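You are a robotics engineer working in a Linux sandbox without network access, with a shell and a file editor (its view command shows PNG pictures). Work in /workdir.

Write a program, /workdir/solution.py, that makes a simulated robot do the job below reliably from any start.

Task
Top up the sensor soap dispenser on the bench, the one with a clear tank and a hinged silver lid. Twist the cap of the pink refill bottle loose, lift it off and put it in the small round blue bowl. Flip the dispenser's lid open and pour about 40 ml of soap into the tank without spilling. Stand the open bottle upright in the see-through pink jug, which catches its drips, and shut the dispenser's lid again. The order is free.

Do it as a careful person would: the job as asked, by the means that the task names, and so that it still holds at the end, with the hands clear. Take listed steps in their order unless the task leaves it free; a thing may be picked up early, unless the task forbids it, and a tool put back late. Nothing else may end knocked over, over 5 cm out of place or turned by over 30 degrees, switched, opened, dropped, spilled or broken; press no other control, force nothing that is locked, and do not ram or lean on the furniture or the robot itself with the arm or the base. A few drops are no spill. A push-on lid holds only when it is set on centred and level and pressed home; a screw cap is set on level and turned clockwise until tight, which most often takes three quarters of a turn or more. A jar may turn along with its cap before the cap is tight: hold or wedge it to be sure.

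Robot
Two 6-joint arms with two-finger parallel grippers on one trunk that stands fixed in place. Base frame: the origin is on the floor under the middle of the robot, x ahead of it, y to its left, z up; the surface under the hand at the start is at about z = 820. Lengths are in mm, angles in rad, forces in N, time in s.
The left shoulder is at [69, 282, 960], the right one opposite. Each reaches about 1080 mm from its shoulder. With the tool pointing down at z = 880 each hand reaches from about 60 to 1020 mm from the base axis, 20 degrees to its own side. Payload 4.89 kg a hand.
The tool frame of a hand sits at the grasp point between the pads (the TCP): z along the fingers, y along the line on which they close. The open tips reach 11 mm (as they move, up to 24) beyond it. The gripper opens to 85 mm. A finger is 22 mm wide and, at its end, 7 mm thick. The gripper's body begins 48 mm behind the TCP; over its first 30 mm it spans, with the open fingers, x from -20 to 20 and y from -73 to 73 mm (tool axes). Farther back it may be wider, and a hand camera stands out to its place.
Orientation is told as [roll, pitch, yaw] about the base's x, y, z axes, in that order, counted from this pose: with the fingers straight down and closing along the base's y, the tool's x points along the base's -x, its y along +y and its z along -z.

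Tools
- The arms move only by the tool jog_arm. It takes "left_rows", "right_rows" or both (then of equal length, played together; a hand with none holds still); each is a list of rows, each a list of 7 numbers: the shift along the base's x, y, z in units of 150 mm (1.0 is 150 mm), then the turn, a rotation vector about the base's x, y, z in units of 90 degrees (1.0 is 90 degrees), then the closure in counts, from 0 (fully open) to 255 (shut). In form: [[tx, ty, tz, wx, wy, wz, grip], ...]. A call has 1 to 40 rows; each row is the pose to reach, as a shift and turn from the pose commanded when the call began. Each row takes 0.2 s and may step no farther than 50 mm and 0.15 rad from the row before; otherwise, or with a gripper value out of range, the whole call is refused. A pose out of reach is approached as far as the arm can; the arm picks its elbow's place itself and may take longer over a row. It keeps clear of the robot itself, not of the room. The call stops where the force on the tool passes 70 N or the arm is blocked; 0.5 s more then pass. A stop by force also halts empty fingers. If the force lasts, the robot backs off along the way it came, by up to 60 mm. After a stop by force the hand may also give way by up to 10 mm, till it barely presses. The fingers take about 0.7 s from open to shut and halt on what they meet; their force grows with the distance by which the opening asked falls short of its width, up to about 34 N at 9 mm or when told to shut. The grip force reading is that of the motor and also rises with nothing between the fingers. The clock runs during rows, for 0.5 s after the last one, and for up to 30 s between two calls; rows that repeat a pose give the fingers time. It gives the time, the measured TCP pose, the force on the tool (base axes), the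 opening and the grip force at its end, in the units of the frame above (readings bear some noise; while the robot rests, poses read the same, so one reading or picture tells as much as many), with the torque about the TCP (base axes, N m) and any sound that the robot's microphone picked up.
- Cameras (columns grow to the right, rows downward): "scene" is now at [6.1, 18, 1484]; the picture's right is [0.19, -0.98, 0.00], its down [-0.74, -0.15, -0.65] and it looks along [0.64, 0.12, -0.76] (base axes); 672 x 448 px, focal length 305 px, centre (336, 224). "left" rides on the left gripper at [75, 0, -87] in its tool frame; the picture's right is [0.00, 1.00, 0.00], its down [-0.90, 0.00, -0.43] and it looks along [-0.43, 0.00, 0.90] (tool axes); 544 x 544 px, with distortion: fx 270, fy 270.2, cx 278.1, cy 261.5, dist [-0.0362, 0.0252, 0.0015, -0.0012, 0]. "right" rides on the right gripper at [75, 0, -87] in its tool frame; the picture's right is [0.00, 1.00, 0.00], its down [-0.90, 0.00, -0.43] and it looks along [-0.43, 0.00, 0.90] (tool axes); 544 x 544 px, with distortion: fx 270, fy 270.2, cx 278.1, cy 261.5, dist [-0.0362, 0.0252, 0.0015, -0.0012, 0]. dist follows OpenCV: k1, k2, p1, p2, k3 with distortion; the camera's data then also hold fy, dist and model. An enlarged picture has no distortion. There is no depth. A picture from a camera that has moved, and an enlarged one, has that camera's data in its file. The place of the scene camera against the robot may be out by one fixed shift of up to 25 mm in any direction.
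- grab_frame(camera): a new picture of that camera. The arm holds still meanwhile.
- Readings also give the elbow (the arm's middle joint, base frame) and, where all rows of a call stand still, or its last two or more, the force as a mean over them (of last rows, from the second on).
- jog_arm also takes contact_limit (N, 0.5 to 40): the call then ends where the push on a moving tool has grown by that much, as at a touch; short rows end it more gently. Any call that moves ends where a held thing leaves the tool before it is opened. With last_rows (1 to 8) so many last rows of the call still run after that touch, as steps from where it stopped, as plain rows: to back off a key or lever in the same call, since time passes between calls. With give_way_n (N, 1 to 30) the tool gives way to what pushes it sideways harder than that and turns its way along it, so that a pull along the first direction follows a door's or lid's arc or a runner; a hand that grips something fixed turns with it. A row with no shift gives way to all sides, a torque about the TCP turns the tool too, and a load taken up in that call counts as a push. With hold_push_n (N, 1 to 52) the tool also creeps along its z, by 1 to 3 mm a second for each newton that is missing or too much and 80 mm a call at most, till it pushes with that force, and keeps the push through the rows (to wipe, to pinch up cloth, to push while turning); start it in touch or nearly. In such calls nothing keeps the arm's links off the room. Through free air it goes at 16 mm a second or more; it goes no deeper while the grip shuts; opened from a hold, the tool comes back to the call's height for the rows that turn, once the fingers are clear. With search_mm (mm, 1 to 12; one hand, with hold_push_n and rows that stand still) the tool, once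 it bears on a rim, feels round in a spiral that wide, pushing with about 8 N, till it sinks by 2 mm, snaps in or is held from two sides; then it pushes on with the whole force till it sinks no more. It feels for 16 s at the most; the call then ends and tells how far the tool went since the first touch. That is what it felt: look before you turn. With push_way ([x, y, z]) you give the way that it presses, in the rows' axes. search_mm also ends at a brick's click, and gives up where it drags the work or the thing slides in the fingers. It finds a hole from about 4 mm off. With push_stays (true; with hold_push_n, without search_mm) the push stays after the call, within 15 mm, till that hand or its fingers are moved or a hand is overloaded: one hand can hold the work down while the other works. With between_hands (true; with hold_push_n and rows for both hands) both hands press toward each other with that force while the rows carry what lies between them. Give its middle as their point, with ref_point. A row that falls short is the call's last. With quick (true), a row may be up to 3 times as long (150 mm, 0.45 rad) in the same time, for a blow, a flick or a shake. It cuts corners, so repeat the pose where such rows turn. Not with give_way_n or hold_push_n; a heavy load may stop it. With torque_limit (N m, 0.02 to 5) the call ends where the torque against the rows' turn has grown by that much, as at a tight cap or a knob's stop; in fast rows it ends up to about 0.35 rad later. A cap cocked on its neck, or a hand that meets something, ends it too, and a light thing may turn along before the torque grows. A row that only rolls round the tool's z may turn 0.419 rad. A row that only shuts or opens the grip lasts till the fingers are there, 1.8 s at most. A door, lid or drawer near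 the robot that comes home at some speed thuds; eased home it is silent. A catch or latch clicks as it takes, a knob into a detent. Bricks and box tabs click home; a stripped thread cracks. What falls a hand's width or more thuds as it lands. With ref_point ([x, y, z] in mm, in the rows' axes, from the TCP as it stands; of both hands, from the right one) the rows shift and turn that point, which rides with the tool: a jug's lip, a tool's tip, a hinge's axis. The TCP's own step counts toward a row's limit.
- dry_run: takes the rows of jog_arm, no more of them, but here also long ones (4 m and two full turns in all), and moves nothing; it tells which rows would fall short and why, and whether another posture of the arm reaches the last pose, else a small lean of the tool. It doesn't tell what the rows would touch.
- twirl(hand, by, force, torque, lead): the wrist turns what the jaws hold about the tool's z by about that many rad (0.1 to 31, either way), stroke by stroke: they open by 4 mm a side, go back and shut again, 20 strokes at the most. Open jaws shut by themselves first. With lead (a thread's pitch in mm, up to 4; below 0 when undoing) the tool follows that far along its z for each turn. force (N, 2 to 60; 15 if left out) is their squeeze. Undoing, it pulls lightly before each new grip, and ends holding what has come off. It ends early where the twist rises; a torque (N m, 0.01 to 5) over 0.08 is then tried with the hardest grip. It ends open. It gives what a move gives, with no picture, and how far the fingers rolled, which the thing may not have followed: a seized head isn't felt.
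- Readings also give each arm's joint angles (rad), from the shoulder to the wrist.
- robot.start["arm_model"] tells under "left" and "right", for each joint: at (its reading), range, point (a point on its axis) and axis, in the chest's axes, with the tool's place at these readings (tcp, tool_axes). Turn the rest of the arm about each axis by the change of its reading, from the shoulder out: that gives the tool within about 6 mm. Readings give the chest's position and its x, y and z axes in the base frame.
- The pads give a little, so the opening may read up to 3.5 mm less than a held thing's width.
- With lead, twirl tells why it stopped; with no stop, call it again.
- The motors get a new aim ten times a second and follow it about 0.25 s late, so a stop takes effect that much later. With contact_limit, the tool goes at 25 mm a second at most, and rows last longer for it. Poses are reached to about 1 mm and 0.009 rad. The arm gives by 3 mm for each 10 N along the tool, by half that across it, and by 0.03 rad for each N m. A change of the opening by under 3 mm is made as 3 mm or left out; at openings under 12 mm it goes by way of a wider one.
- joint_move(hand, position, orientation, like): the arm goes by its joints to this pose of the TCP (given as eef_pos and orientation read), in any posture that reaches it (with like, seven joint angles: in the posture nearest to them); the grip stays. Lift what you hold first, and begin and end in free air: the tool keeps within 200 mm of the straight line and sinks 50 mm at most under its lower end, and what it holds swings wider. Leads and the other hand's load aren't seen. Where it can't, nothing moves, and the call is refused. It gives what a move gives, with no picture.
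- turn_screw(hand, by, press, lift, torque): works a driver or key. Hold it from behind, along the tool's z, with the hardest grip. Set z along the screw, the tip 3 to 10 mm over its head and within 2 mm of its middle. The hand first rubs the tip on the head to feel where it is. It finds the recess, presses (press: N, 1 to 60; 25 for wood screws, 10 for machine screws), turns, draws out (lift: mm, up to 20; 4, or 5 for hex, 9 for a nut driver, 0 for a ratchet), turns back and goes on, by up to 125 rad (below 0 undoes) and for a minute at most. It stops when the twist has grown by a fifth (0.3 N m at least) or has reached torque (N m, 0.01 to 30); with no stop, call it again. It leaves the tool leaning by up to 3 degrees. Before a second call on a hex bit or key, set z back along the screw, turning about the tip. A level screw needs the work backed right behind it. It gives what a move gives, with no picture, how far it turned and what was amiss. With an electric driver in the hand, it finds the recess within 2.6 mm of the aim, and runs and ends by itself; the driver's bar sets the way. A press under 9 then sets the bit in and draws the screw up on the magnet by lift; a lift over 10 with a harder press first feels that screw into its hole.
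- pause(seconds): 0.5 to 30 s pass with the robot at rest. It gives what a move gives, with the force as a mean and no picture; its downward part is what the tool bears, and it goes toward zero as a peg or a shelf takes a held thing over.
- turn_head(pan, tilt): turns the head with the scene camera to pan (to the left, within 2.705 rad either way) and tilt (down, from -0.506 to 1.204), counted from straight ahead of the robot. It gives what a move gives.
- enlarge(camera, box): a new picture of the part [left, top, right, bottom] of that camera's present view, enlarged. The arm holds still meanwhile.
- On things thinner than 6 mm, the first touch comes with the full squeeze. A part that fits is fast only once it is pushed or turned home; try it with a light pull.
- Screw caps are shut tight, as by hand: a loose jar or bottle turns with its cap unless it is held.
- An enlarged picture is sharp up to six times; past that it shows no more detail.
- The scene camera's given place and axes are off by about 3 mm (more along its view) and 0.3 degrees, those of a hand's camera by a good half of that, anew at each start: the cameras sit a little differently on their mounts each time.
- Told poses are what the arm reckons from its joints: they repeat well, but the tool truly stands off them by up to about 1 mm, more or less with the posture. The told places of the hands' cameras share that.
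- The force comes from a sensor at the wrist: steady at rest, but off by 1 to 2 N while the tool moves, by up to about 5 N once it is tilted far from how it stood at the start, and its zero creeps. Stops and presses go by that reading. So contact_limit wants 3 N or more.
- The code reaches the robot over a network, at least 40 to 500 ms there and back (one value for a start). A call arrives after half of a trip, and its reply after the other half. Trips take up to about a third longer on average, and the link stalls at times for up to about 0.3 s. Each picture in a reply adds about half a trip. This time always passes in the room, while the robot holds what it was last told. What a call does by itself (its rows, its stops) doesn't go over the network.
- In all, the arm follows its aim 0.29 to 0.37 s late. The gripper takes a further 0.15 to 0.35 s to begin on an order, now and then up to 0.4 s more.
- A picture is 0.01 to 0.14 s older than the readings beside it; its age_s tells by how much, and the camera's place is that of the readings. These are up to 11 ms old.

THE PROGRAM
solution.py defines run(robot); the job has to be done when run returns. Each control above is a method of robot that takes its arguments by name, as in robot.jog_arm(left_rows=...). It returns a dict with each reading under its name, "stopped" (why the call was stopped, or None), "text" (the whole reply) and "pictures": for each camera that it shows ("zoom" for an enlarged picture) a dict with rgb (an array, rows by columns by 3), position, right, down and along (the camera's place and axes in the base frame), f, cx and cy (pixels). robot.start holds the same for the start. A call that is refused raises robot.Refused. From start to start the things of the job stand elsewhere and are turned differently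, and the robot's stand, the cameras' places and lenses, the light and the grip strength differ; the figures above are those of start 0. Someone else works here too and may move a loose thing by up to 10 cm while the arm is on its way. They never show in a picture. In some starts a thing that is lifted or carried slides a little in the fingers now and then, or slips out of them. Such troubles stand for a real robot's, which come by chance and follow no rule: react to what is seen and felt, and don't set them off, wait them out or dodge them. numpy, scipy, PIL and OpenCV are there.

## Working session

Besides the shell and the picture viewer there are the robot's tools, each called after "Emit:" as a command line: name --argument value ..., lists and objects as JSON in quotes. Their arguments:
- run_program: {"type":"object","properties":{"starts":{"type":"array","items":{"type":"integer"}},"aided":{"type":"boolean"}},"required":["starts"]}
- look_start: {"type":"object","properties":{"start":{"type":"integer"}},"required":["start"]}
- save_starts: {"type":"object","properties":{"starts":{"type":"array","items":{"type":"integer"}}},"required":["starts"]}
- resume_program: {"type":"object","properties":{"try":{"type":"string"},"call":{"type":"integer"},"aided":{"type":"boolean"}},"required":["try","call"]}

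Start 0 reads:
time_s: 0.0
left_eef_pos: [464.6, 313.4, 1273.2]
left_orientation: [0.0, 0.0, 0.0]
left_contact_force: [0.0, 0.0, 0.0]
left_moment: [0.0, 0.0, 0.0]
left_opening: 85.2
left_finger_force: 0.0
left_joint angles: [-0.068, -0.168, 0.0, 1.384, 1.216, 1.571, -0.068]
left_elbow: [-9.8, 408.1, 1379.0]
right_eef_pos: [377.6, -90.2, 1238.3]
right_orientation: [0.002, 0.002, 0.0]
right_contact_force: [0.0, 0.0, 0.0]
right_moment: [0.0, 0.0, 0.0]
right_opening: 85.2
right_finger_force: 0.2
right_joint angles: [0.506, -0.098, 0.0, 1.419, 1.319, 1.569, 0.506]
right_elbow: [20.2, -434.1, 1383.0]
chest position: [0.1, 0.1, 960.1]
chest axes: [[1.0, 0.0, 0.0], [0.0, 1.0, 0.0], [0.0, 0.0, 1.0]]
head pan, tilt: [0.192, 0.862]
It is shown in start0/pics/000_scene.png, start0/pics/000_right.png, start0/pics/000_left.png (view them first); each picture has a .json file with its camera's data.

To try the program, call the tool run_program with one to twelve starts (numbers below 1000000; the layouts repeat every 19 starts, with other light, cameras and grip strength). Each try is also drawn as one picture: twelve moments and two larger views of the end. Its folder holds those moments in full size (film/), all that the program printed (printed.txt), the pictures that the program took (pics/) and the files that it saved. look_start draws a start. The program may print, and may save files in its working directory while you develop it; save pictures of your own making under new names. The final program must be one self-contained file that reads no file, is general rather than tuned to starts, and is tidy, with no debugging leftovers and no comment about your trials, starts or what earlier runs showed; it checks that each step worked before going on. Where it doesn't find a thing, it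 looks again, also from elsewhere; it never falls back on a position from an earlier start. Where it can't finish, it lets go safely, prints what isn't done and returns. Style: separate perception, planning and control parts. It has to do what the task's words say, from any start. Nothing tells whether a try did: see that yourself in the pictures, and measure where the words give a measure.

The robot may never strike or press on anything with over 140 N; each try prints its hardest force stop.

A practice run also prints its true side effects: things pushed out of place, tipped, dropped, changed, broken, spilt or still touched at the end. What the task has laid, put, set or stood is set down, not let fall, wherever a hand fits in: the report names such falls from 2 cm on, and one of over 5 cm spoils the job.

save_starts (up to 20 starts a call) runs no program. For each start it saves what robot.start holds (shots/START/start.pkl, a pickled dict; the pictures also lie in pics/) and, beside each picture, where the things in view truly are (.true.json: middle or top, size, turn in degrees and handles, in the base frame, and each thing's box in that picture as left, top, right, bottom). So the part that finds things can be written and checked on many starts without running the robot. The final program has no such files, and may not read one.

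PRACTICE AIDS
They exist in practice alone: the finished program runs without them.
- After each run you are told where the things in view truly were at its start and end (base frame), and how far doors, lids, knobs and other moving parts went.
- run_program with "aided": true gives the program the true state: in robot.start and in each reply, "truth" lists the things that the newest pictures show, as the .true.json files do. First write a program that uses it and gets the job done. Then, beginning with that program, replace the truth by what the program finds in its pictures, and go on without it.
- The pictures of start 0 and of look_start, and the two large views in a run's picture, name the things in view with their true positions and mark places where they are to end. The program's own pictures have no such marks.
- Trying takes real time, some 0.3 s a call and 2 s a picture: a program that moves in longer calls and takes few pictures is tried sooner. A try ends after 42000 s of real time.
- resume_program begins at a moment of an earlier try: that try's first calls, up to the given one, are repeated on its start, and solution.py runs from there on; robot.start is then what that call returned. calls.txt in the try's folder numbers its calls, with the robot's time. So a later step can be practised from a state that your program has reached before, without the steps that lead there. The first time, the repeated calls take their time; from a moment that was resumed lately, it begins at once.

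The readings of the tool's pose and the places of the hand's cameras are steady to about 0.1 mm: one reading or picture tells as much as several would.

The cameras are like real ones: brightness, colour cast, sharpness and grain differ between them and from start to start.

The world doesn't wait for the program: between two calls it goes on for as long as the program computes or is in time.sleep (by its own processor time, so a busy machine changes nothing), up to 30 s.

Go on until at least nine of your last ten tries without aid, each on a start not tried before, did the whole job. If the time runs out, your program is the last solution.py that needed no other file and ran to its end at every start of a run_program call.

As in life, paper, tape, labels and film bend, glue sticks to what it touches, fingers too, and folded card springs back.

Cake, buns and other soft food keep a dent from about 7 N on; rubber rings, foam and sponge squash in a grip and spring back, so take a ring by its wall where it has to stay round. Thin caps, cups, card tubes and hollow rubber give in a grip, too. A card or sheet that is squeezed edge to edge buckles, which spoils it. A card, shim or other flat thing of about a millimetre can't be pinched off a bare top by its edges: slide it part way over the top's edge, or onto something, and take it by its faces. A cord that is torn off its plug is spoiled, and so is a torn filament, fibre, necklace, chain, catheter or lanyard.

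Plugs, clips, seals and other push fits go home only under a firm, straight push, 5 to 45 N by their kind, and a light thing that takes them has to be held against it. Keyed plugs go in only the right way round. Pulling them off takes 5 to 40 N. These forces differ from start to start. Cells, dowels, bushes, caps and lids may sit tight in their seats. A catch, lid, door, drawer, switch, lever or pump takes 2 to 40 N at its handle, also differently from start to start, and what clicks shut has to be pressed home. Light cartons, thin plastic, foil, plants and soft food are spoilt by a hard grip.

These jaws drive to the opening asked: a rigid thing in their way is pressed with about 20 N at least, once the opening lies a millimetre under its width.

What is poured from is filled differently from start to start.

```bash
cd /workdir; ls -laR . | head -50; cat start0/pics/*.json; nproc; free -g; python3 -V
```

```text
.:
total 16
drwxr-xr-x  4 agent agent 4096 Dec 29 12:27 .
drwxr-xr-x 22 root  root  4096 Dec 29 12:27 ..
drwxr-xr-x  2 agent agent 4096 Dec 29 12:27 pics
drwxr-xr-x  3 agent agent 4096 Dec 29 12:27 start0

./pics:
total 8
drwxr-xr-x 2 agent agent 4096 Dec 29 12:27 .
drwxr-xr-x 4 agent agent 4096 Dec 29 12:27 ..

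./start0:
total 12
drwxr-xr-x 3 agent agent 4096 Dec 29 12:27 .
drwxr-xr-x 4 agent agent 4096 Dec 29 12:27 ..
drwxr-xr-x 2 agent agent 4096 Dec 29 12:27 pics

./start0/pics:
total 1200
drwxr-xr-x 2 agent agent   4096 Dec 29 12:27 .
drwxr-xr-x 3 agent agent   4096 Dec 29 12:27 ..
-rw-r--r-- 1 agent agent    270 Jan  1  1970 000_left.json
-rw-r--r-- 1 agent agent 349233 Jan  1  1970 000_left.png
-rw-r--r-- 1 agent agent    272 Jan  1  1970 000_right.json
-rw-r--r-- 1 agent agent 411264 Jan  1  1970 000_right.png
-rw-r--r-- 1 agent agent    193 Jan  1  1970 000_scene.json
-rw-r--r-- 1 agent agent 440062 Jan  1  1970 000_scene.png
{"position": [389.3, 312.9, 1360.8], "right": [0.0015, 1.0, 0.0013], "down": [0.9033, -0.0019, 0.429], "along": [0.429, 0.0005, -0.9033], "f": 270.0, "cx": 278.1, "cy": 261.5, "fy": 270.2, "dist": [-0.0362, 0.0252, 0.0015, -0.0012, 0], "model": "radial", "age_s": 0.041}{"position": [303.0, -90.3, 1325.2], "right": [0.0008, 1.0, 0.0022], "down": [0.9036, -0.0017, 0.4284], "along": [0.4284, 0.0017, -0.9036], "f": 270.0, "cx": 278.1, "cy": 261.5, "fy": 270.2, "dist": [-0.0362, 0.0252, 0.0015, -0.0012, 0], "model": "radial", "age_s": 0.032}{"position": [6.1, 18.0, 1484.0], "right": [0.1916, -0.9815, 0.0], "down": [-0.7447, -0.1454, -0.6514], "along": [0.6393, 0.1248, -0.7587], "f": 305.0, "cx": 336.0, "cy": 224.0, "age_s": 0.045}2
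               total        used        free      shared  buff/cache   available
Mem:               3           0           3           0           0           3
Swap:              0           0           0
Python 3.13.15
```

View /workdir/start0/pics/000_scene.png

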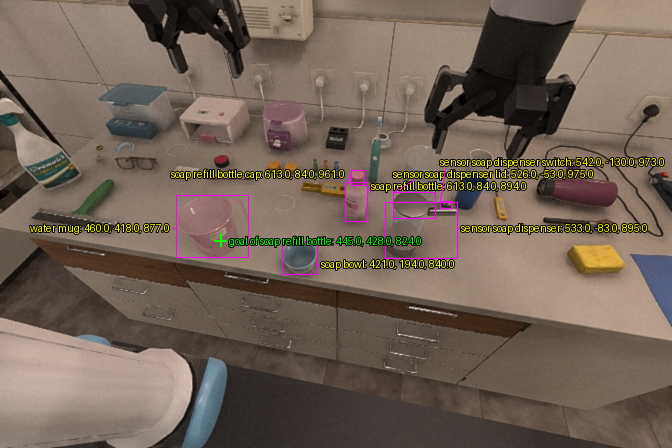

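View /workdir/start0/pics/000_right.png

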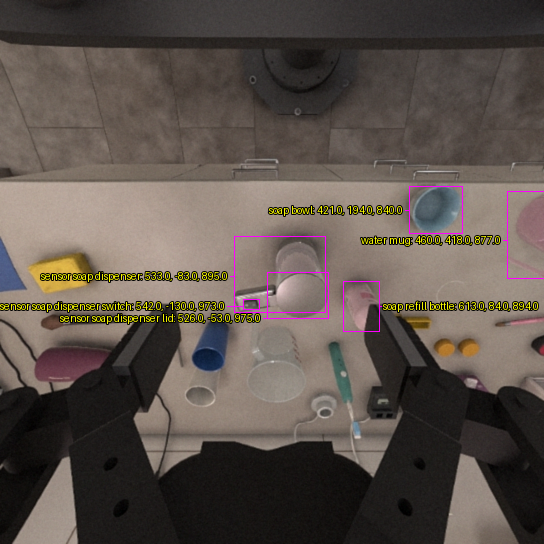

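View /workdir/start0/pics/000_left.png

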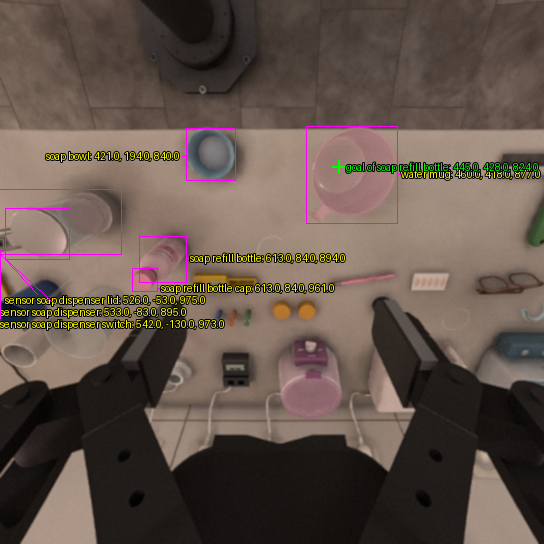

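Emit:
save_starts --starts '[0,1,2,3,4,5,6,7,8,9,10,11,12,13,14,15,16,17,18]'

```text
shots/0: start.pkl, pics/000_scene.true.json, pics/000_right.true.json, pics/000_left.true.json
shots/1: start.pkl, pics/000_scene.true.json, pics/000_right.true.json, pics/000_left.true.json
shots/2: start.pkl, pics/000_scene.true.json, pics/000_right.true.json, pics/000_left.true.json
shots/3: start.pkl, pics/000_scene.true.json, pics/000_right.true.json, pics/000_left.true.json
shots/4: start.pkl, pics/000_scene.true.json, pics/000_right.true.json, pics/000_left.true.json
shots/5: start.pkl, pics/000_scene.true.json, pics/000_right.true.json, pics/000_left.true.json
shots/6: start.pkl, pics/000_scene.true.json, pics/000_right.true.json, pics/000_left.true.json
shots/7: start.pkl, pics/000_scene.true.json, pics/000_right.true.json, pics/000_left.true.json
shots/8: start.pkl, pics/000_scene.true.json, pics/000_right.true.json, pics/000_left.true.json
shots/9: start.pkl, pics/000_scene.true.json, pics/000_right.true.json, pics/000_left.true.json
shots/10: start.pkl, pics/000_scene.true.json, pics/000_right.true.json, pics/000_left.true.json
shots/11: start.pkl, pics/000_scene.true.json, pics/000_right.true.json, pics/000_left.true.json
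shots/12: start.pkl, pics/000_scene.true.json, pics/000_right.true.json, pics/000_left.true.json
shots/13: start.pkl, pics/000_scene.true.json, pics/000_right.true.json, pics/000_left.true.json
shots/14: start.pkl, pics/000_scene.true.json, pics/000_right.true.json, pics/000_left.true.json
shots/15: start.pkl, pics/000_scene.true.json, pics/000_right.true.json, pics/000_left.true.json
shots/16: start.pkl, pics/000_scene.true.json, pics/000_right.true.json, pics/000_left.true.json
shots/17: start.pkl, pics/000_scene.true.json, pics/000_right.true.json, pics/000_left.true.json
shots/18: start.pkl, pics/000_scene.true.json, pics/000_right.true.json, pics/000_left.true.json
```

```bash
cd /workdir; ls shots/0 shots/0/pics; cat shots/0/pics/000_scene.true.json; echo; python3 -c "
import pickle
s=pickle.load(open('shots/0/start.pkl','rb'))
for k,v in s.items():
    if k=='pictures':
        for c,p in v.items(): print(c,{a:(b if a!='rgb' else b.shape) for a,b in p.items()})
    else: print(k,':',v)
"; pip list 2>/dev/null
```

```text
shots/0:
pics
start.pkl

shots/0/pics:
000_left.json
000_left.png
000_left.true.json
000_right.json
000_right.png
000_right.true.json
000_scene.json
000_scene.png
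000_scene.true.json
{"time_s": 0.0, "things": [{"name": "soap refill bottle", "centre": [613.0, 84.0, 894.0], "size": [56.0, 56.0, 148.0], "yaw": -129.0, "tilt": 0, "foot_top_z": [820.0, 968.0], "box": [345, 182, 367, 221]}, {"name": "soap bowl", "centre": [421.0, 194.0, 840.0], "size": [84.0, 82.0, 41.0], "yaw": 167.0, "tilt": 0, "foot_top_z": [820.0, 861.0], "box": [282, 241, 317, 274]}, {"name": "sensor soap dispenser lid", "centre": [526.0, -53.0, 975.0], "handles": [[536.0, -98.0, 975.0]], "moves": "turns", "axis": [-0.98, -0.2, 0.0], "pivot": [518.0, -12.0, 972.0], "now": -0.0, "shut_open": [0.0, 100.0], "box": [393, 192, 435, 218]}, {"name": "sensor soap dispenser", "centre": [533.0, -83.0, 895.0], "size": [80.0, 146.0, 150.0], "yaw": 12.0, "tilt": 0, "foot_top_z": [820.0, 970.0], "box": [385, 202, 457, 258]}, {"name": "pink mug", "top": [445.0, 428.0, 824.0], "size": [72.0, 72.0], "yaw": -34.0}, {"name": "sensor soap dispenser switch", "centre": [542.0, -130.0, 973.0], "handles": [[541.0, -124.0, 978.0]], "moves": "turns", "axis": [-0.98, -0.2, 0.0], "pivot": [542.0, -129.0, 971.0], "now": -0.0, "shut_open": [0.0, 24.0], "box": [440, 201, 451, 208]}, {"name": "soap refill bottle cap", "centre": [613.0, 84.0, 961.0], "size": [34.0, 34.0, 20.0], "yaw": -129.0, "tilt": 0, "foot_top_z": [951.0, 971.0], "box": [351, 170, 364, 185]}, {"name": "water mug", "centre": [460.0, 418.0, 877.0], "size": [164.0, 125.0, 114.0], "yaw": -34.0, "tilt": 0, "foot_top_z": [820.0, 934.0], "handles": [[523.0, 376.0, 884.0]], "box": [176, 195, 248, 257]}]}
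stopped : None
text : time_s: 0.0
left_eef_pos: [464.6, 313.4, 1273.2]
left_orientation: [0.0, 0.0, 0.0]
left_contact_force: [0.0, 0.0, 0.0]
left_moment: [0.0, 0.0, 0.0]
left_opening: 85.2
left_finger_force: 0.0
left_joint angles: [-0.068, -0.168, 0.0, 1.384, 1.216, 1.571, -0.068]
left_elbow: [-9.8, 408.1, 1379.0]
right_eef_pos: [377.6, -90.2, 1238.3]
right_orientation: [0.002, 0.002, 0.0]
right_contact_force: [0.0, 0.0, 0.0]
right_moment: [0.0, 0.0, 0.0]
right_opening: 85.2
right_finger_force: 0.2
right_joint angles: [0.506, -0.098, 0.0, 1.419, 1.319, 1.569, 0.506]
right_elbow: [20.2, -434.1, 1383.0]
chest position: [0.1, 0.1, 960.1]
chest axes: [[1.0, 0.0, 0.0], [0.0, 1.0, 0.0], [0.0, 0.0, 1.0]]
head pan, tilt: [0.192, 0.862]
time_s : 0.0
left_eef_pos : [464.6, 313.4, 1273.2]
left_orientation : [0.0, 0.0, 0.0]
left_contact_force : [0.0, 0.0, 0.0]
left_moment : [0.0, 0.0, 0.0]
left_opening : 85.2
left_finger_force : 0.0
left_joint angles : [-0.068, -0.168, 0.0, 1.384, 1.216, 1.571, -0.068]
left_elbow : [-9.8, 408.1, 1379.0]
right_eef_pos : [377.6, -90.2, 1238.3]
right_orientation : [0.002, 0.002, 0.0]
right_contact_force : [0.0, 0.0, 0.0]
right_moment : [0.0, 0.0, 0.0]
right_opening : 85.2
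right_finger_force : 0.2
right_joint angles : [0.506, -0.098, 0.0, 1.419, 1.319, 1.569, 0.506]
right_elbow : [20.2, -434.1, 1383.0]
chest position : [0.1, 0.1, 960.1]
chest axes : [[1.0, 0.0, 0.0], [0.0, 1.0, 0.0], [0.0, 0.0, 1.0]]
head pan, tilt : [0.192, 0.862]
scene {'position': array([   6.1,   18. , 1484. ]), 'right': array([ 0.1916, -0.9815,  0.    ]), 'down': array([-0.7447, -0.1454, -0.6514]), 'along': array([ 0.6393,  0.1248, -0.7587]), 'f': 305.0, 'cx': 336.0, 'cy': 224.0, 'age_s': 0.045, 'rgb': (448, 672, 3)}
right {'position': array([ 303. ,  -90.3, 1325.2]), 'right': array([8.0e-04, 1.0e+00, 2.2e-03]), 'down': array([ 0.9036, -0.0017,  0.4284]), 'along': array([ 0.4284,  0.0017, -0.9036]), 'f': 270.0, 'cx': 278.1, 'cy': 261.5, 'fy': 270.2, 'dist': array([-0.0362,  0.0252,  0.0015, -0.0012,  0.    ]), 'model': 'radial', 'age_s': 0.032, 'rgb': (544, 544, 3)}
left {'position': array([ 389.3,  312.9, 1360.8]), 'right': array([0.0015, 1.    , 0.0013]), 'down': array([ 0.9033, -0.0019,  0.429 ]), 'along': array([ 4.290e-01,  5.000e-04, -9.033e-01]), 'f': 270.0, 'cx': 278.1, 'cy': 261.5, 'fy': 270.2, 'dist': array([-0.0362,  0.0252,  0.0015, -0.0012,  0.    ]), 'model': 'radial', 'age_s': 0.041, 'rgb': (544, 544, 3)}
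arm_model : {'left': {'at': [-0.06824, -0.16808, 0.0, 1.38422, 1.2158, 1.57097, -0.06842], 'range': [[-2.96706, 2.96706], [-1.65806, 1.95477], [0.0, 0.0], [0.03491, 2.86234], [-1.15192, 4.76475], [-2.96706, 2.96706], [-3.05433, 3.05433]], 'point': [[60.0, 420.0, 0.0], [69.4, 282.3, 0.0], [69.4, 282.3, 0.0], [-10.4, 408.2, 419.0], [356.3, 433.2, 555.1], [365.0, 306.5, 555.1], [464.7, 313.4, 455.1]], 'axis': [[0.0, 0.0, -1.0], [-0.0682, 0.9977, 0.0], [0.0, 0.0, 0.0], [-0.0682, 0.9977, 0.0], [0.0682, -0.9977, 0.0], [0.9977, 0.0682, -0.0004], [0.0005, -0.0002, 1.0]], 'slides': [False, False, False, False, False, False, False], 'tcp': [464.6, 313.4, 313.0], 'tool_axes': [[-1.0, 0.0001, 0.0005], [0.0001, 1.0, 0.0002], [-0.0005, 0.0002, -1.0]]}, 'right': {'at': [0.50632, -0.09844, 0.0, 1.41843, 1.31947, 1.5694, 0.50597], 'range': [[-2.96706, 2.96706], [-1.65806, 1.95477], [0.0, 0.0], [0.03491, 2.86234], [-1.15192, 4.76475], [-2.96706, 2.96706], [-3.05433, 3.05433]], 'point': [[60.0, -420.0, 0.0], [-6.9, -299.3, 0.0], [-6.9, -299.3, 0.0], [20.1, -434.1, 422.9], [352.2, -250.0, 520.2], [290.6, -138.9, 520.2], [377.9, -90.3, 420.2]], 'axis': [[0.0, 0.0, 1.0], [-0.485, 0.8745, 0.0], [0.0, 0.0, 0.0], [-0.485, 0.8745, 0.0], [0.485, -0.8745, 0.0], [-0.8745, -0.485, 0.0006], [-0.0012, 0.001, -1.0]], 'slides': [False, False, False, False, False, False, False], 'tcp': [377.7, -90.2, 278.1], 'tool_axes': [[-1.0, -0.0004, 0.0012], [-0.0004, 1.0, 0.001], [-0.0012, 0.001, -1.0]]}}
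```

```bash
cd /workdir; python3 -c "
import pickle,json
for i in range(19):
    s=pickle.load(open(f'shots/{i}/start.pkl','rb'))
    T={}
    for c in ['scene','left','right']:
        for t in json.load(open(f'shots/{i}/pics/000_{c}.true.json'))['things']:
            T[t['name']]=t
    print('---',i,'L',s['left_eef_pos'],s['left_orientation'],'R',s['right_eef_pos'],s['right_orientation'],'chest',s['chest position'],s['chest axes'][0],'head',s['head pan, tilt'], s['pictures']['scene']['position'])
    for n in sorted(T):
        t=dict(T[n]); t.pop('box',None); t.pop('name')
        print('  ',n,' '.join(f'{k}={v}' for k,v in t.items() if k not in ('moves','tilt','now')).replace('.0,',',').replace('.0]',']'))
"; python3 -c "
import numpy,scipy,cv2,PIL;print(numpy.__version__,scipy.__version__,cv2.__version__,PIL.__version__)"; python3 -c "import torch"; python3 -c "import sklearn"; python3 -c "import matplotlib"; which gcc g++ cc
```

```text
--- 0 L [464.6, 313.4, 1273.2] [0.0, 0.0, 0.0] R [377.6, -90.2, 1238.3] [0.002, 0.002, 0.0] chest [0.1, 0.1, 960.1] [1.0, 0.0, 0.0] head [0.192, 0.862] [   6.1   18.  1484. ]
   pink mug top=[445, 428, 824] size=[72, 72] yaw=-34.0
   sensor soap dispenser centre=[533, -83, 895] size=[80, 146, 150] yaw=12.0 foot_top_z=[820, 970]
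   sensor soap dispenser lid centre=[526, -53, 975] handles=[[536, -98, 975]] axis=[-0.98, -0.2, 0] pivot=[518, -12, 972] shut_open=[0, 100]
   sensor soap dispenser switch centre=[542, -130, 973] handles=[[541, -124, 978]] axis=[-0.98, -0.2, 0] pivot=[542, -129, 971] shut_open=[0, 24]
   soap bowl centre=[421, 194, 840] size=[84, 82, 41] yaw=167.0 foot_top_z=[820, 861]
   soap refill bottle centre=[613, 84, 894] size=[56, 56, 148] yaw=-129.0 foot_top_z=[820, 968]
   soap refill bottle cap centre=[613, 84, 961] size=[34, 34, 20] yaw=-129.0 foot_top_z=[951, 971]
   water mug centre=[460, 418, 877] size=[164, 125, 114] yaw=-34.0 foot_top_z=[820, 934] handles=[[523, 376, 884]]
--- 1 L [379.2, 80.5, 1289.8] [0.002, 0.002, -0.002] R [471.3, -303.5, 1257.5] [0.0, 0.0, 0.0] chest [-0.1, -0.0, 959.9] [1.0, 0.0, 0.0] head [0.136, 0.908] [   3.7   12.3 1479.7]
   pink mug top=[573, 383, 824] size=[72, 72] yaw=-29.0
   sensor soap dispenser centre=[520, -325, 895] size=[80, 146, 150] yaw=9.0 foot_top_z=[820, 970]
   sensor soap dispenser lid centre=[515, -294, 975] handles=[[523, -339, 975]] axis=[-0.99, -0.16, 0] pivot=[509, -253, 972] shut_open=[0, 100]
   sensor soap dispenser switch centre=[528, -371, 973] handles=[[527, -366, 978]] axis=[-0.99, -0.16, 0] pivot=[528, -371, 971] shut_open=[0, 24]
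   soap bowl centre=[530, 173, 840] size=[84, 82, 41] yaw=-11.0 foot_top_z=[820, 861]
   soap refill bottle centre=[614, -4, 894] size=[56, 56, 148] yaw=-53.0 foot_top_z=[820, 968]
   soap refill bottle cap centre=[614, -4, 961] size=[34, 34, 20] yaw=-53.0 foot_top_z=[951, 971]
--- 2 L [461.5, 109.2, 1201.8] [-0.002, -0.002, 0.0] R [490.1, -271.4, 1212.5] [0.0, 0.0, 0.002] chest [0.0, -0.1, 960.0] [1.0, 0.0, 0.0] head [0.176, 0.78] [  11.8   17.5 1491.8]
   bath thermometer button centre=[681, -380, 834] handles=[[681, -380, 837]] axis=[0, 0, -1] shut_open=[0, 2]
   battery tester centre=[695, 143, 829] size=[140, 45, 18] yaw=-90.0 foot_top_z=[820, 838]
   battery tester minus spring centre=[695, 205, 829] axis=[0, 1, 0] shut_open=[0, 3]
   battery tester test button centre=[695, 86, 839] handles=[[695, 86, 842]] axis=[0, 0, -1] shut_open=[0, 2]
   electric toothbrush centre=[770, 0, 931] size=[28, 28, 222] yaw=-90.0 foot_top_z=[820, 1042]
   electric toothbrush button centre=[755, 0, 920] handles=[[752, 0, 920]] axis=[1, 0, 0] shut_open=[0, 2]
   measuring jug centre=[734, -149, 883] size=[152, 113, 125] yaw=-150.0 foot_top_z=[820, 945] handles=[[674, -184, 895]]
   pink mug top=[462, 310, 824] size=[72, 72] yaw=82.0
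   sensor soap dispenser centre=[503, -179, 895] size=[80, 146, 150] yaw=-1.0 foot_top_z=[820, 970]
   sensor soap dispenser lid centre=[504, -148, 975] handles=[[503, -194, 975]] axis=[-1, 0.02, 0] pivot=[505, -106, 972] shut_open=[0, 100]
   sensor soap dispenser switch centre=[502, -226, 973] handles=[[503, -221, 978]] axis=[-1, 0.02, 0] pivot=[502, -226, 971] shut_open=[0, 24]
   soap bowl centre=[530, 48, 840] size=[84, 82, 41] yaw=15.0 foot_top_z=[820, 861]
   soap refill bottle centre=[557, -51, 894] size=[56, 56, 148] yaw=24.0 foot_top_z=[820, 968]
   soap refill bottle cap centre=[557, -51, 961] size=[34, 34, 20] yaw=24.0 foot_top_z=[951, 971]
   tumbler centre=[720, -280, 868] size=[68, 66, 95] yaw=-90.0 foot_top_z=[820, 915]
   water mug centre=[464, 328, 877] size=[164, 125, 114] yaw=82.0 foot_top_z=[820, 934] handles=[[475, 403, 884]]
--- 3 L [455.2, 133.2, 1219.6] [0.0, 0.0, -0.002] R [354.4, -159.0, 1274.1] [0.004, -0.002, -0.005] chest [0.0, 0.1, 960.1] [1.0, 0.0, 0.0] head [0.119, 0.873] [   6.4   11.  1482.9]
   battery tester test button centre=[695, 136, 839] handles=[[695, 136, 842]] axis=[0, 0, -1] shut_open=[0, 2]
   electric toothbrush button centre=[755, 50, 920] handles=[[752, 50, 920]] axis=[1, 0, 0] shut_open=[0, 2]
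   pink mug top=[525, 489, 824] size=[72, 72] yaw=-29.0
   sensor soap dispenser centre=[553, -261, 895] size=[80, 146, 150] yaw=-9.0 foot_top_z=[820, 970]
   sensor soap dispenser lid centre=[558, -230, 975] handles=[[551, -275, 975]] axis=[-0.99, 0.15, 0] pivot=[564, -188, 972] shut_open=[0, 100]
   sensor soap dispenser switch centre=[546, -307, 973] handles=[[547, -302, 978]] axis=[-0.99, 0.15, 0] pivot=[546, -307, 971] shut_open=[0, 24]
   soap bowl centre=[475, 288, 840] size=[84, 82, 41] yaw=83.0 foot_top_z=[820, 861]
   soap refill bottle centre=[457, 84, 894] size=[56, 56, 148] yaw=-139.0 foot_top_z=[820, 968]
   soap refill bottle cap centre=[457, 84, 961] size=[34, 34, 20] yaw=-139.0 foot_top_z=[951, 971]
--- 4 L [387.0, 30.5, 1201.6] [0.002, 0.0, 0.0] R [400.8, -482.0, 1264.2] [0.0, 0.0, 0.0] chest [-0.0, -0.1, 960.0] [1.0, 0.0004, 0.0] head [-0.176, 0.969] [  -1.7  -15.  1474.3]
   sensor soap dispenser centre=[552, -427, 895] size=[80, 146, 150] yaw=-164.0 foot_top_z=[820, 970]
   sensor soap dispenser lid centre=[561, -457, 975] handles=[[548, -413, 975]] axis=[0.96, 0.28, 0] pivot=[572, -497, 972] shut_open=[0, 100]
   sensor soap dispenser switch centre=[539, -382, 973] handles=[[540, -387, 978]] axis=[0.96, 0.28, 0] pivot=[539, -382, 971] shut_open=[0, 24]
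   soap bowl centre=[444, 65, 840] size=[84, 82, 41] yaw=39.0 foot_top_z=[820, 861]
   soap refill bottle centre=[508, -131, 894] size=[56, 56, 148] yaw=126.0 foot_top_z=[820, 968]
   soap refill bottle cap centre=[508, -131, 961] size=[34, 34, 20] yaw=126.0 foot_top_z=[951, 971]
--- 5 L [359.9, 144.2, 1288.5] [0.0, -0.002, 0.0] R [450.8, -146.5, 1240.1] [0.0, 0.0, 0.0] chest [0.1, 0.0, 959.8] [1.0, 0.0004, 0.0] head [-0.059, 1.063] [  -8.3   -4.6 1466.6]
   measuring jug centre=[684, -99, 883] size=[152, 113, 125] yaw=-150.0 foot_top_z=[820, 945] handles=[[624, -134, 895]]
   pink mug top=[484, 338, 824] size=[72, 72] yaw=89.0
   sensor soap dispenser centre=[432, -129, 895] size=[80, 146, 150] yaw=-60.0 foot_top_z=[820, 970]
   sensor soap dispenser lid centre=[458, -114, 975] handles=[[419, -137, 975]] axis=[-0.5, 0.86, 0] pivot=[495, -93, 972] shut_open=[0, 100]
   sensor soap dispenser switch centre=[391, -153, 973] handles=[[395, -150, 978]] axis=[-0.5, 0.86, 0] pivot=[391, -153, 971] shut_open=[0, 24]
   soap bowl centre=[537, 184, 840] size=[84, 82, 41] yaw=64.0 foot_top_z=[820, 861]
   soap refill bottle centre=[462, 30, 894] size=[56, 56, 148] yaw=-22.0 foot_top_z=[820, 968]
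   soap refill bottle cap centre=[462, 30, 961] size=[34, 34, 20] yaw=-22.0 foot_top_z=[951, 971]
   tumbler centre=[670, -230, 868] size=[68, 66, 95] yaw=-90.0 foot_top_z=[820, 915]
--- 6 L [388.0, -6.3, 1229.9] [0.0, 0.0, 0.0] R [527.6, -466.6, 1216.2] [0.002, 0.0, -0.003] chest [-0.1, -0.0, 960.0] [1.0, 0.0, 0.0] head [-0.003, 0.817] [ 1.0900e+01 -2.0000e-01  1.4882e+03]
   bath thermometer centre=[751, -380, 826] size=[168, 24, 13] yaw=0.0 foot_top_z=[820, 833]
   bath thermometer button centre=[681, -380, 834] handles=[[681, -380, 837]] axis=[0, 0, -1] shut_open=[0, 2]
   pink mug top=[503, 417, 824] size=[72, 72] yaw=-129.0
   powder brush centre=[685, -579, 837] size=[171, 29, 35] yaw=-90.0 foot_top_z=[820, 855]
   sensor soap dispenser centre=[441, -329, 895] size=[80, 146, 150] yaw=-109.0 foot_top_z=[820, 970]
   sensor soap dispenser lid centre=[470, -339, 975] handles=[[427, -325, 975]] axis=[0.32, 0.95, 0] pivot=[510, -353, 972] shut_open=[0, 100]
   sensor soap dispenser switch centre=[396, -314, 973] handles=[[401, -316, 978]] axis=[0.32, 0.95, 0] pivot=[396, -314, 971] shut_open=[0, 24]
   soap bowl centre=[441, 194, 840] size=[84, 82, 41] yaw=-21.0 foot_top_z=[820, 861]
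   soap refill bottle centre=[435, -121, 894] size=[56, 56, 148] yaw=-151.0 foot_top_z=[820, 968]
   soap refill bottle cap centre=[435, -121, 961] size=[34, 34, 20] yaw=-151.0 foot_top_z=[951, 971]
   sponge centre=[560, -580, 838] corners=[[520, -540, 845], [540, -633, 842], [600, -620, 845], [580, -527, 842]] top_z=855.0
   tumbler centre=[720, -280, 868] size=[68, 66, 95] yaw=-90.0 foot_top_z=[820, 915]
--- 7 L [387.5, -21.2, 1243.1] [0.0, 0.001, 0.0] R [394.9, -471.8, 1215.5] [0.0, 0.0, 0.002] chest [0.1, 0.1, 960.0] [1.0, 0.0004, 0.0] head [0.021, 1.026] [  -5.     1.7 1469.6]
   pink mug top=[424, 447, 824] size=[72, 72] yaw=149.0
   sensor soap dispenser centre=[397, -326, 895] size=[80, 146, 150] yaw=-165.0 foot_top_z=[820, 970]
   sensor soap dispenser lid centre=[405, -356, 975] handles=[[393, -311, 975]] axis=[0.97, 0.25, 0] pivot=[415, -397, 972] shut_open=[0, 100]
   sensor soap dispenser switch centre=[385, -280, 973] handles=[[386, -285, 978]] axis=[0.97, 0.25, 0] pivot=[385, -280, 971] shut_open=[0, 24]
   soap bowl centre=[378, -91, 840] size=[84, 82, 41] yaw=64.0 foot_top_z=[820, 861]
   soap refill bottle centre=[512, -187, 894] size=[56, 56, 148] yaw=138.0 foot_top_z=[820, 968]
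   soap refill bottle cap centre=[512, -187, 961] size=[34, 34, 20] yaw=138.0 foot_top_z=[951, 971]
   sponge centre=[510, -580, 838] corners=[[470, -539, 845], [490, -633, 842], [550, -620, 845], [530, -527, 842]] top_z=855.0
--- 8 L [447.6, 156.4, 1226.7] [0.0, 0.0, 0.0] R [461.1, -318.3, 1212.7] [-0.002, 0.0, 0.0] chest [0.1, 0.1, 960.0] [1.0, 0.0, 0.0] head [-0.045, 0.667] [  19.7   -4.7 1503.5]
   sensor soap dispenser centre=[539, -328, 895] size=[80, 146, 150] yaw=148.0 foot_top_z=[820, 970]
   sensor soap dispenser lid centre=[523, -354, 975] handles=[[547, -315, 975]] axis=[0.85, -0.53, 0] pivot=[501, -390, 972] shut_open=[0, 100]
   sensor soap dispenser switch centre=[564, -288, 973] handles=[[562, -292, 978]] axis=[0.85, -0.53, 0] pivot=[564, -288, 971] shut_open=[0, 24]
   soap bowl centre=[504, 27, 840] size=[84, 82, 41] yaw=95.0 foot_top_z=[820, 861]
   soap refill bottle centre=[667, 121, 894] size=[56, 56, 148] yaw=116.0 foot_top_z=[820, 968]
   soap refill bottle cap centre=[667, 121, 961] size=[34, 34, 20] yaw=116.0 foot_top_z=[951, 971]
--- 9 L [454.5, 135.9, 1237.1] [0.0, -0.002, 0.0] R [493.1, -266.6, 1209.2] [0.0, 0.0, 0.0] chest [0.0, -0.1, 960.0] [1.0, 0.0, 0.0] head [0.344, 1.025] [  -9.6   27.4 1469.8]
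   bath thermometer button centre=[731, -330, 834] handles=[[731, -330, 837]] axis=[0, 0, -1] shut_open=[0, 2]
   pink mug top=[583, 381, 824] size=[72, 72] yaw=-26.0
   sensor soap dispenser centre=[573, -138, 895] size=[80, 146, 150] yaw=-79.0 foot_top_z=[820, 970]
   sensor soap dispenser lid centre=[603, -132, 975] handles=[[558, -141, 975]] axis=[-0.18, 0.98, 0] pivot=[644, -125, 972] shut_open=[0, 100]
   sensor soap dispenser switch centre=[526, -147, 973] handles=[[531, -146, 978]] axis=[-0.18, 0.98, 0] pivot=[526, -147, 971] shut_open=[0, 24]
   soap bowl centre=[473, 197, 840] size=[84, 82, 41] yaw=110.0 foot_top_z=[820, 861]
   soap refill bottle centre=[573, 26, 894] size=[56, 56, 148] yaw=114.0 foot_top_z=[820, 968]
   soap refill bottle cap centre=[573, 26, 961] size=[34, 34, 20] yaw=114.0 foot_top_z=[951, 971]
   tumbler centre=[770, -230, 868] size=[68, 66, 95] yaw=-90.0 foot_top_z=[820, 915]
--- 10 L [538.7, 248.4, 1201.7] [0.0, 0.0, 0.0] R [512.5, -281.7, 1229.0] [0.0, 0.002, 0.0] chest [0.1, 0.1, 960.3] [1.0, 0.0, 0.0] head [0.002, 1.051] [-7.2000e+00  1.0000e-01  1.4676e+03]
   battery tester centre=[645, 143, 829] size=[140, 45, 18] yaw=-90.0 foot_top_z=[820, 838]
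   battery tester minus spring centre=[645, 205, 829] axis=[0, 1, 0] shut_open=[0, 3]
   battery tester test button centre=[645, 86, 839] handles=[[645, 86, 842]] axis=[0, 0, -1] shut_open=[0, 2]
   electric toothbrush button centre=[705, 0, 920] handles=[[702, 0, 920]] axis=[1, 0, 0] shut_open=[0, 2]
   pink mug top=[403, 316, 824] size=[72, 72] yaw=-102.0
   rechargeable battery centre=[730, 155, 845] size=[14, 14, 50] yaw=-90.0 foot_top_z=[820, 870]
   sensor soap dispenser centre=[499, -169, 895] size=[80, 146, 150] yaw=11.0 foot_top_z=[820, 970]
   sensor soap dispenser lid centre=[493, -139, 975] handles=[[502, -184, 975]] axis=[-0.98, -0.2, 0] pivot=[485, -98, 972] shut_open=[0, 100]
   sensor soap dispenser switch centre=[509, -216, 973] handles=[[508, -210, 978]] axis=[-0.98, -0.2, 0] pivot=[509, -215, 971] shut_open=[0, 24]
   soap bowl centre=[368, -55, 840] size=[84, 82, 41] yaw=-17.0 foot_top_z=[820, 861]
   soap refill bottle centre=[562, 21, 894] size=[56, 56, 148] yaw=-117.0 foot_top_z=[820, 968]
   soap refill bottle cap centre=[562, 21, 961] size=[34, 34, 20] yaw=-117.0 foot_top_z=[951, 971]
   tumbler centre=[670, -280, 868] size=[68, 66, 95] yaw=-90.0 foot_top_z=[820, 915]
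   water mug centre=[399, 298, 877] size=[164, 125, 114] yaw=-102.0 foot_top_z=[820, 934] handles=[[384, 224, 884]]
   wax tablet centre=[720, 270, 829] size=[46, 46, 18] yaw=-90.0 foot_top_z=[820, 838]
--- 11 L [380.0, 77.4, 1292.0] [0.002, 0.001, 0.003] R [436.7, -351.4, 1251.5] [0.0, 0.0, -0.002] chest [-0.0, -0.0, 960.0] [1.0, 0.0, 0.0] head [-0.127, 0.871] [   6.4  -11.9 1483.1]
   pink mug top=[500, 394, 824] size=[72, 72] yaw=-97.0
   sensor soap dispenser centre=[546, -433, 895] size=[80, 146, 150] yaw=-79.0 foot_top_z=[820, 970]
   sensor soap dispenser lid centre=[576, -427, 975] handles=[[531, -436, 975]] axis=[-0.19, 0.98, 0] pivot=[617, -419, 972] shut_open=[0, 100]
   sensor soap dispenser switch centre=[499, -443, 973] handles=[[505, -442, 978]] axis=[-0.19, 0.98, 0] pivot=[500, -443, 971] shut_open=[0, 24]
   soap bowl centre=[439, 116, 840] size=[84, 82, 41] yaw=155.0 foot_top_z=[820, 861]
   soap refill bottle centre=[619, 15, 894] size=[56, 56, 148] yaw=98.0 foot_top_z=[820, 968]
   soap refill bottle cap centre=[619, 15, 961] size=[34, 34, 20] yaw=98.0 foot_top_z=[951, 971]
--- 12 L [377.8, 90.3, 1280.3] [0.0, 0.0, 0.0] R [519.6, -359.9, 1244.0] [0.0, -0.001, -0.001] chest [-0.0, -0.0, 960.0] [1.0, 0.0, 0.0] head [0.019, 0.81] [  11.5    1.9 1489. ]
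   bath thermometer button centre=[681, -380, 834] handles=[[681, -380, 837]] axis=[0, 0, -1] shut_open=[0, 2]
   pink mug top=[511, 306, 824] size=[72, 72] yaw=-54.0
   sensor soap dispenser centre=[530, -305, 895] size=[80, 146, 150] yaw=-117.0 foot_top_z=[820, 970]
   sensor soap dispenser lid centre=[557, -319, 975] handles=[[516, -298, 975]] axis=[0.45, 0.89, 0] pivot=[595, -338, 972] shut_open=[0, 100]
   sensor soap dispenser switch centre=[487, -283, 973] handles=[[492, -286, 978]] axis=[0.45, 0.89, 0] pivot=[488, -284, 971] shut_open=[0, 24]
   soap bowl centre=[567, 97, 840] size=[84, 82, 41] yaw=158.0 foot_top_z=[820, 861]
   soap refill bottle centre=[424, 120, 894] size=[56, 56, 148] yaw=-77.0 foot_top_z=[820, 968]
   soap refill bottle cap centre=[424, 120, 961] size=[34, 34, 20] yaw=-77.0 foot_top_z=[951, 971]
   tumbler centre=[720, -280, 868] size=[68, 66, 95] yaw=-90.0 foot_top_z=[820, 915]
--- 13 L [363.1, 136.2, 1288.1] [0.0, 0.0, 0.0] R [367.1, -126.2, 1268.3] [0.0, 0.0, 0.0] chest [0.2, 0.1, 959.9] [1.0, 0.0, 0.0] head [-0.063, 0.637] [  21.1   -6.7 1506.8]
   pink mug top=[553, 460, 824] size=[72, 72] yaw=-132.0
   sensor soap dispenser centre=[499, -316, 895] size=[80, 146, 150] yaw=165.0 foot_top_z=[820, 970]
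   sensor soap dispenser lid centre=[490, -346, 975] handles=[[503, -302, 975]] axis=[0.96, -0.27, 0] pivot=[479, -387, 972] shut_open=[0, 100]
   sensor soap dispenser switch centre=[511, -270, 973] handles=[[510, -276, 978]] axis=[0.96, -0.27, 0] pivot=[511, -271, 971] shut_open=[0, 24]
   soap bowl centre=[509, 80, 840] size=[84, 82, 41] yaw=67.0 foot_top_z=[820, 861]
   soap refill bottle centre=[651, 284, 894] size=[56, 56, 148] yaw=-31.0 foot_top_z=[820, 968]
--- 14 L [433.1, 192.2, 1254.9] [0.0, 0.0, -0.002] R [359.7, -145.0, 1289.9] [0.004, 0.002, 0.002] chest [0.0, 0.0, 960.0] [1.0, 0.0, 0.0] head [-0.021, 0.979] [-1.1000e+00 -1.8000e+00  1.4735e+03]
   pink mug top=[439, 314, 824] size=[72, 72] yaw=-6.0
   sensor soap dispenser centre=[467, -143, 895] size=[80, 146, 150] yaw=43.0 foot_top_z=[820, 970]
   sensor soap dispenser lid centre=[446, -120, 975] handles=[[478, -154, 975]] axis=[-0.73, -0.68, 0] pivot=[418, -90, 972] shut_open=[0, 100]
   sensor soap dispenser switch centre=[500, -178, 973] handles=[[496, -174, 978]] axis=[-0.73, -0.68, 0] pivot=[499, -178, 971] shut_open=[0, 24]
   soap bowl centre=[370, 48, 840] size=[84, 82, 41] yaw=-5.0 foot_top_z=[820, 861]
   soap refill bottle centre=[538, 67, 894] size=[56, 56, 148] yaw=174.0 foot_top_z=[820, 968]
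   soap refill bottle cap centre=[538, 67, 961] size=[34, 34, 20] yaw=174.0 foot_top_z=[951, 971]
   water mug centre=[457, 312, 877] size=[164, 125, 114] yaw=-6.0 foot_top_z=[820, 934] handles=[[532, 304, 884]]
--- 15 L [469.1, 70.2, 1181.3] [0.0, -0.002, 0.0] R [469.7, -305.5, 1250.4] [0.0, 0.0, 0.0] chest [0.1, -0.1, 959.8] [1.0, 0.0, 0.0] head [0.185, 1.021] [  -5.9   14.9 1470. ]
   battery tester centre=[695, 143, 829] size=[140, 45, 18] yaw=-90.0 foot_top_z=[820, 838]
   battery tester minus spring centre=[695, 205, 829] axis=[0, 1, 0] shut_open=[0, 3]
   battery tester test button centre=[695, 86, 839] handles=[[695, 86, 842]] axis=[0, 0, -1] shut_open=[0, 2]
   electric toothbrush centre=[770, 0, 931] size=[28, 28, 222] yaw=-90.0 foot_top_z=[820, 1042]
   electric toothbrush button centre=[755, 0, 920] handles=[[752, 0, 920]] axis=[1, 0, 0] shut_open=[0, 2]
   pink mug top=[528, 288, 824] size=[72, 72] yaw=42.0
   sensor soap dispenser centre=[484, -251, 895] size=[80, 146, 150] yaw=74.0 foot_top_z=[820, 970]
   sensor soap dispenser lid centre=[454, -243, 975] handles=[[498, -256, 975]] axis=[-0.28, -0.96, 0] pivot=[414, -231, 972] shut_open=[0, 100]
   sensor soap dispenser switch centre=[529, -265, 973] handles=[[524, -263, 978]] axis=[-0.28, -0.96, 0] pivot=[529, -265, 971] shut_open=[0, 24]
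   soap bowl centre=[497, 120, 840] size=[84, 82, 41] yaw=133.0 foot_top_z=[820, 861]
   soap refill bottle centre=[582, -49, 894] size=[56, 56, 148] yaw=-130.0 foot_top_z=[820, 968]
   soap refill bottle cap centre=[582, -49, 961] size=[34, 34, 20] yaw=-130.0 foot_top_z=[951, 971]
   water mug centre=[541, 300, 877] size=[164, 125, 114] yaw=42.0 foot_top_z=[820, 934] handles=[[598, 351, 884]]
--- 16 L [388.0, 10.1, 1181.3] [0.0, 0.0, 0.0] R [420.9, -370.6, 1259.4] [0.0, -0.002, -0.002] chest [-0.1, -0.1, 960.2] [1.0, 0.0, 0.0] head [-0.101, 0.953] [ 5.0000e-01 -8.8000e+00  1.4757e+03]
   pink mug top=[578, 223, 824] size=[72, 72] yaw=170.0
   sensor soap dispenser centre=[554, -424, 895] size=[80, 146, 150] yaw=103.0 foot_top_z=[820, 970]
   sensor soap dispenser lid centre=[524, -431, 975] handles=[[569, -420, 975]] axis=[0.22, -0.97, 0] pivot=[483, -440, 972] shut_open=[0, 100]
   sensor soap dispenser switch centre=[600, -413, 973] handles=[[595, -414, 978]] axis=[0.22, -0.97, 0] pivot=[600, -413, 971] shut_open=[0, 24]
   soap bowl centre=[569, 92, 840] size=[84, 82, 41] yaw=4.0 foot_top_z=[820, 861]
   soap refill bottle centre=[621, -11, 894] size=[56, 56, 148] yaw=103.0 foot_top_z=[820, 968]
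   soap refill bottle cap centre=[621, -11, 961] size=[34, 34, 20] yaw=103.0 foot_top_z=[951, 971]
   water mug centre=[560, 226, 877] size=[164, 125, 114] yaw=170.0 foot_top_z=[820, 934] handles=[[485, 239, 884]]
--- 17 L [377.7, 88.7, 1285.1] [0.0, 0.0, 0.0] R [467.9, -308.5, 1204.9] [0.0, -0.001, 0.0] chest [-0.1, 0.1, 959.9] [1.0, 0.0, 0.0] head [0.096, 1.059] [  -8.3    7.4 1467. ]
   bath thermometer centre=[701, -330, 826] size=[168, 24, 13] yaw=0.0 foot_top_z=[820, 833]
   bath thermometer button centre=[631, -330, 834] handles=[[631, -330, 837]] axis=[0, 0, -1] shut_open=[0, 2]
   pink mug top=[476, 504, 824] size=[72, 72] yaw=149.0
   sensor soap dispenser centre=[449, -266, 895] size=[80, 146, 150] yaw=-12.0 foot_top_z=[820, 970]
   sensor soap dispenser lid centre=[456, -236, 975] handles=[[446, -281, 975]] axis=[-0.98, 0.21, 0] pivot=[464, -195, 972] shut_open=[0, 100]
   sensor soap dispenser switch centre=[439, -313, 973] handles=[[441, -307, 978]] axis=[-0.98, 0.21, 0] pivot=[440, -312, 971] shut_open=[0, 24]
   soap bowl centre=[370, 166, 840] size=[84, 82, 41] yaw=-20.0 foot_top_z=[820, 861]
   soap refill bottle centre=[382, -37, 894] size=[56, 56, 148] yaw=7.0 foot_top_z=[820, 968]
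   soap refill bottle cap centre=[382, -37, 961] size=[34, 34, 20] yaw=7.0 foot_top_z=[951, 971]
   sponge centre=[510, -530, 838] corners=[[470, -490, 845], [490, -583, 842], [550, -570, 845], [530, -477, 842]] top_z=855.0
   tumbler centre=[670, -230, 868] size=[68, 66, 95] yaw=-90.0 foot_top_z=[820, 915]
--- 18 L [388.3, -21.9, 1265.4] [0.0, 0.0, 0.002] R [413.1, -379.5, 1226.7] [-0.002, 0.002, -0.002] chest [0.2, -0.1, 960.1] [1.0, 0.0, 0.0] head [-0.168, 0.689] [  17.2  -17.5 1501.1]
   pink mug top=[606, 297, 824] size=[72, 72] yaw=-3.0
   sensor soap dispenser centre=[528, -408, 895] size=[80, 146, 150] yaw=-86.0 foot_top_z=[820, 970]
   sensor soap dispenser lid centre=[559, -406, 975] handles=[[513, -410, 975]] axis=[-0.07, 1, 0] pivot=[601, -403, 972] shut_open=[0, 100]
   sensor soap dispenser switch centre=[481, -412, 973] handles=[[486, -412, 978]] axis=[-0.07, 1, 0] pivot=[481, -412, 971] shut_open=[0, 24]
   soap bowl centre=[542, -34, 840] size=[84, 82, 41] yaw=114.0 foot_top_z=[820, 861]
   soap refill bottle centre=[626, -197, 894] size=[56, 56, 148] yaw=111.0 foot_top_z=[820, 968]
   soap refill bottle cap centre=[626, -197, 961] size=[34, 34, 20] yaw=111.0 foot_top_z=[951, 971]
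2.3.5 1.16.1 4.12.0 12.3.0Traceback (most recent call last):
  File "<string>", line 1, in <module>
    import torch
ModuleNotFoundError: No module named 'torch'
Traceback (most recent call last):
  File "<string>", line 1, in <module>
    import sklearn
ModuleNotFoundError: No module named 'sklearn'
Traceback (most recent call last):
  File "<string>", line 1, in <module>
    import matplotlib
ModuleNotFoundError: No module named 'matplotlib'
which: no gcc in (/usr/local/sbin:/usr/local/bin:/usr/sbin:/usr/bin:/sbin:/bin)
which: no g++ in (/usr/local/sbin:/usr/local/bin:/usr/sbin:/usr/bin:/sbin:/bin)
which: no cc in (/usr/local/sbin:/usr/local/bin:/usr/sbin:/usr/bin:/sbin:/bin)
```

```bash
cd /workdir; mkdir -p v; python3 -c "
import cv2,numpy as np
ims=[cv2.imread(f'shots/{i}/pics/000_scene.png') for i in range(19)]
for i,im in enumerate(ims): cv2.putText(im,str(i),(10,440),0,1,(0,255,0),2)
for k in range(0,18,6):
    cv2.imwrite(f'v/scenes{k}.png',np.vstack([np.hstack(ims[k+j*2:k+j*2+2]) for j in range(3)]))
"
```

```text
(no output)
```

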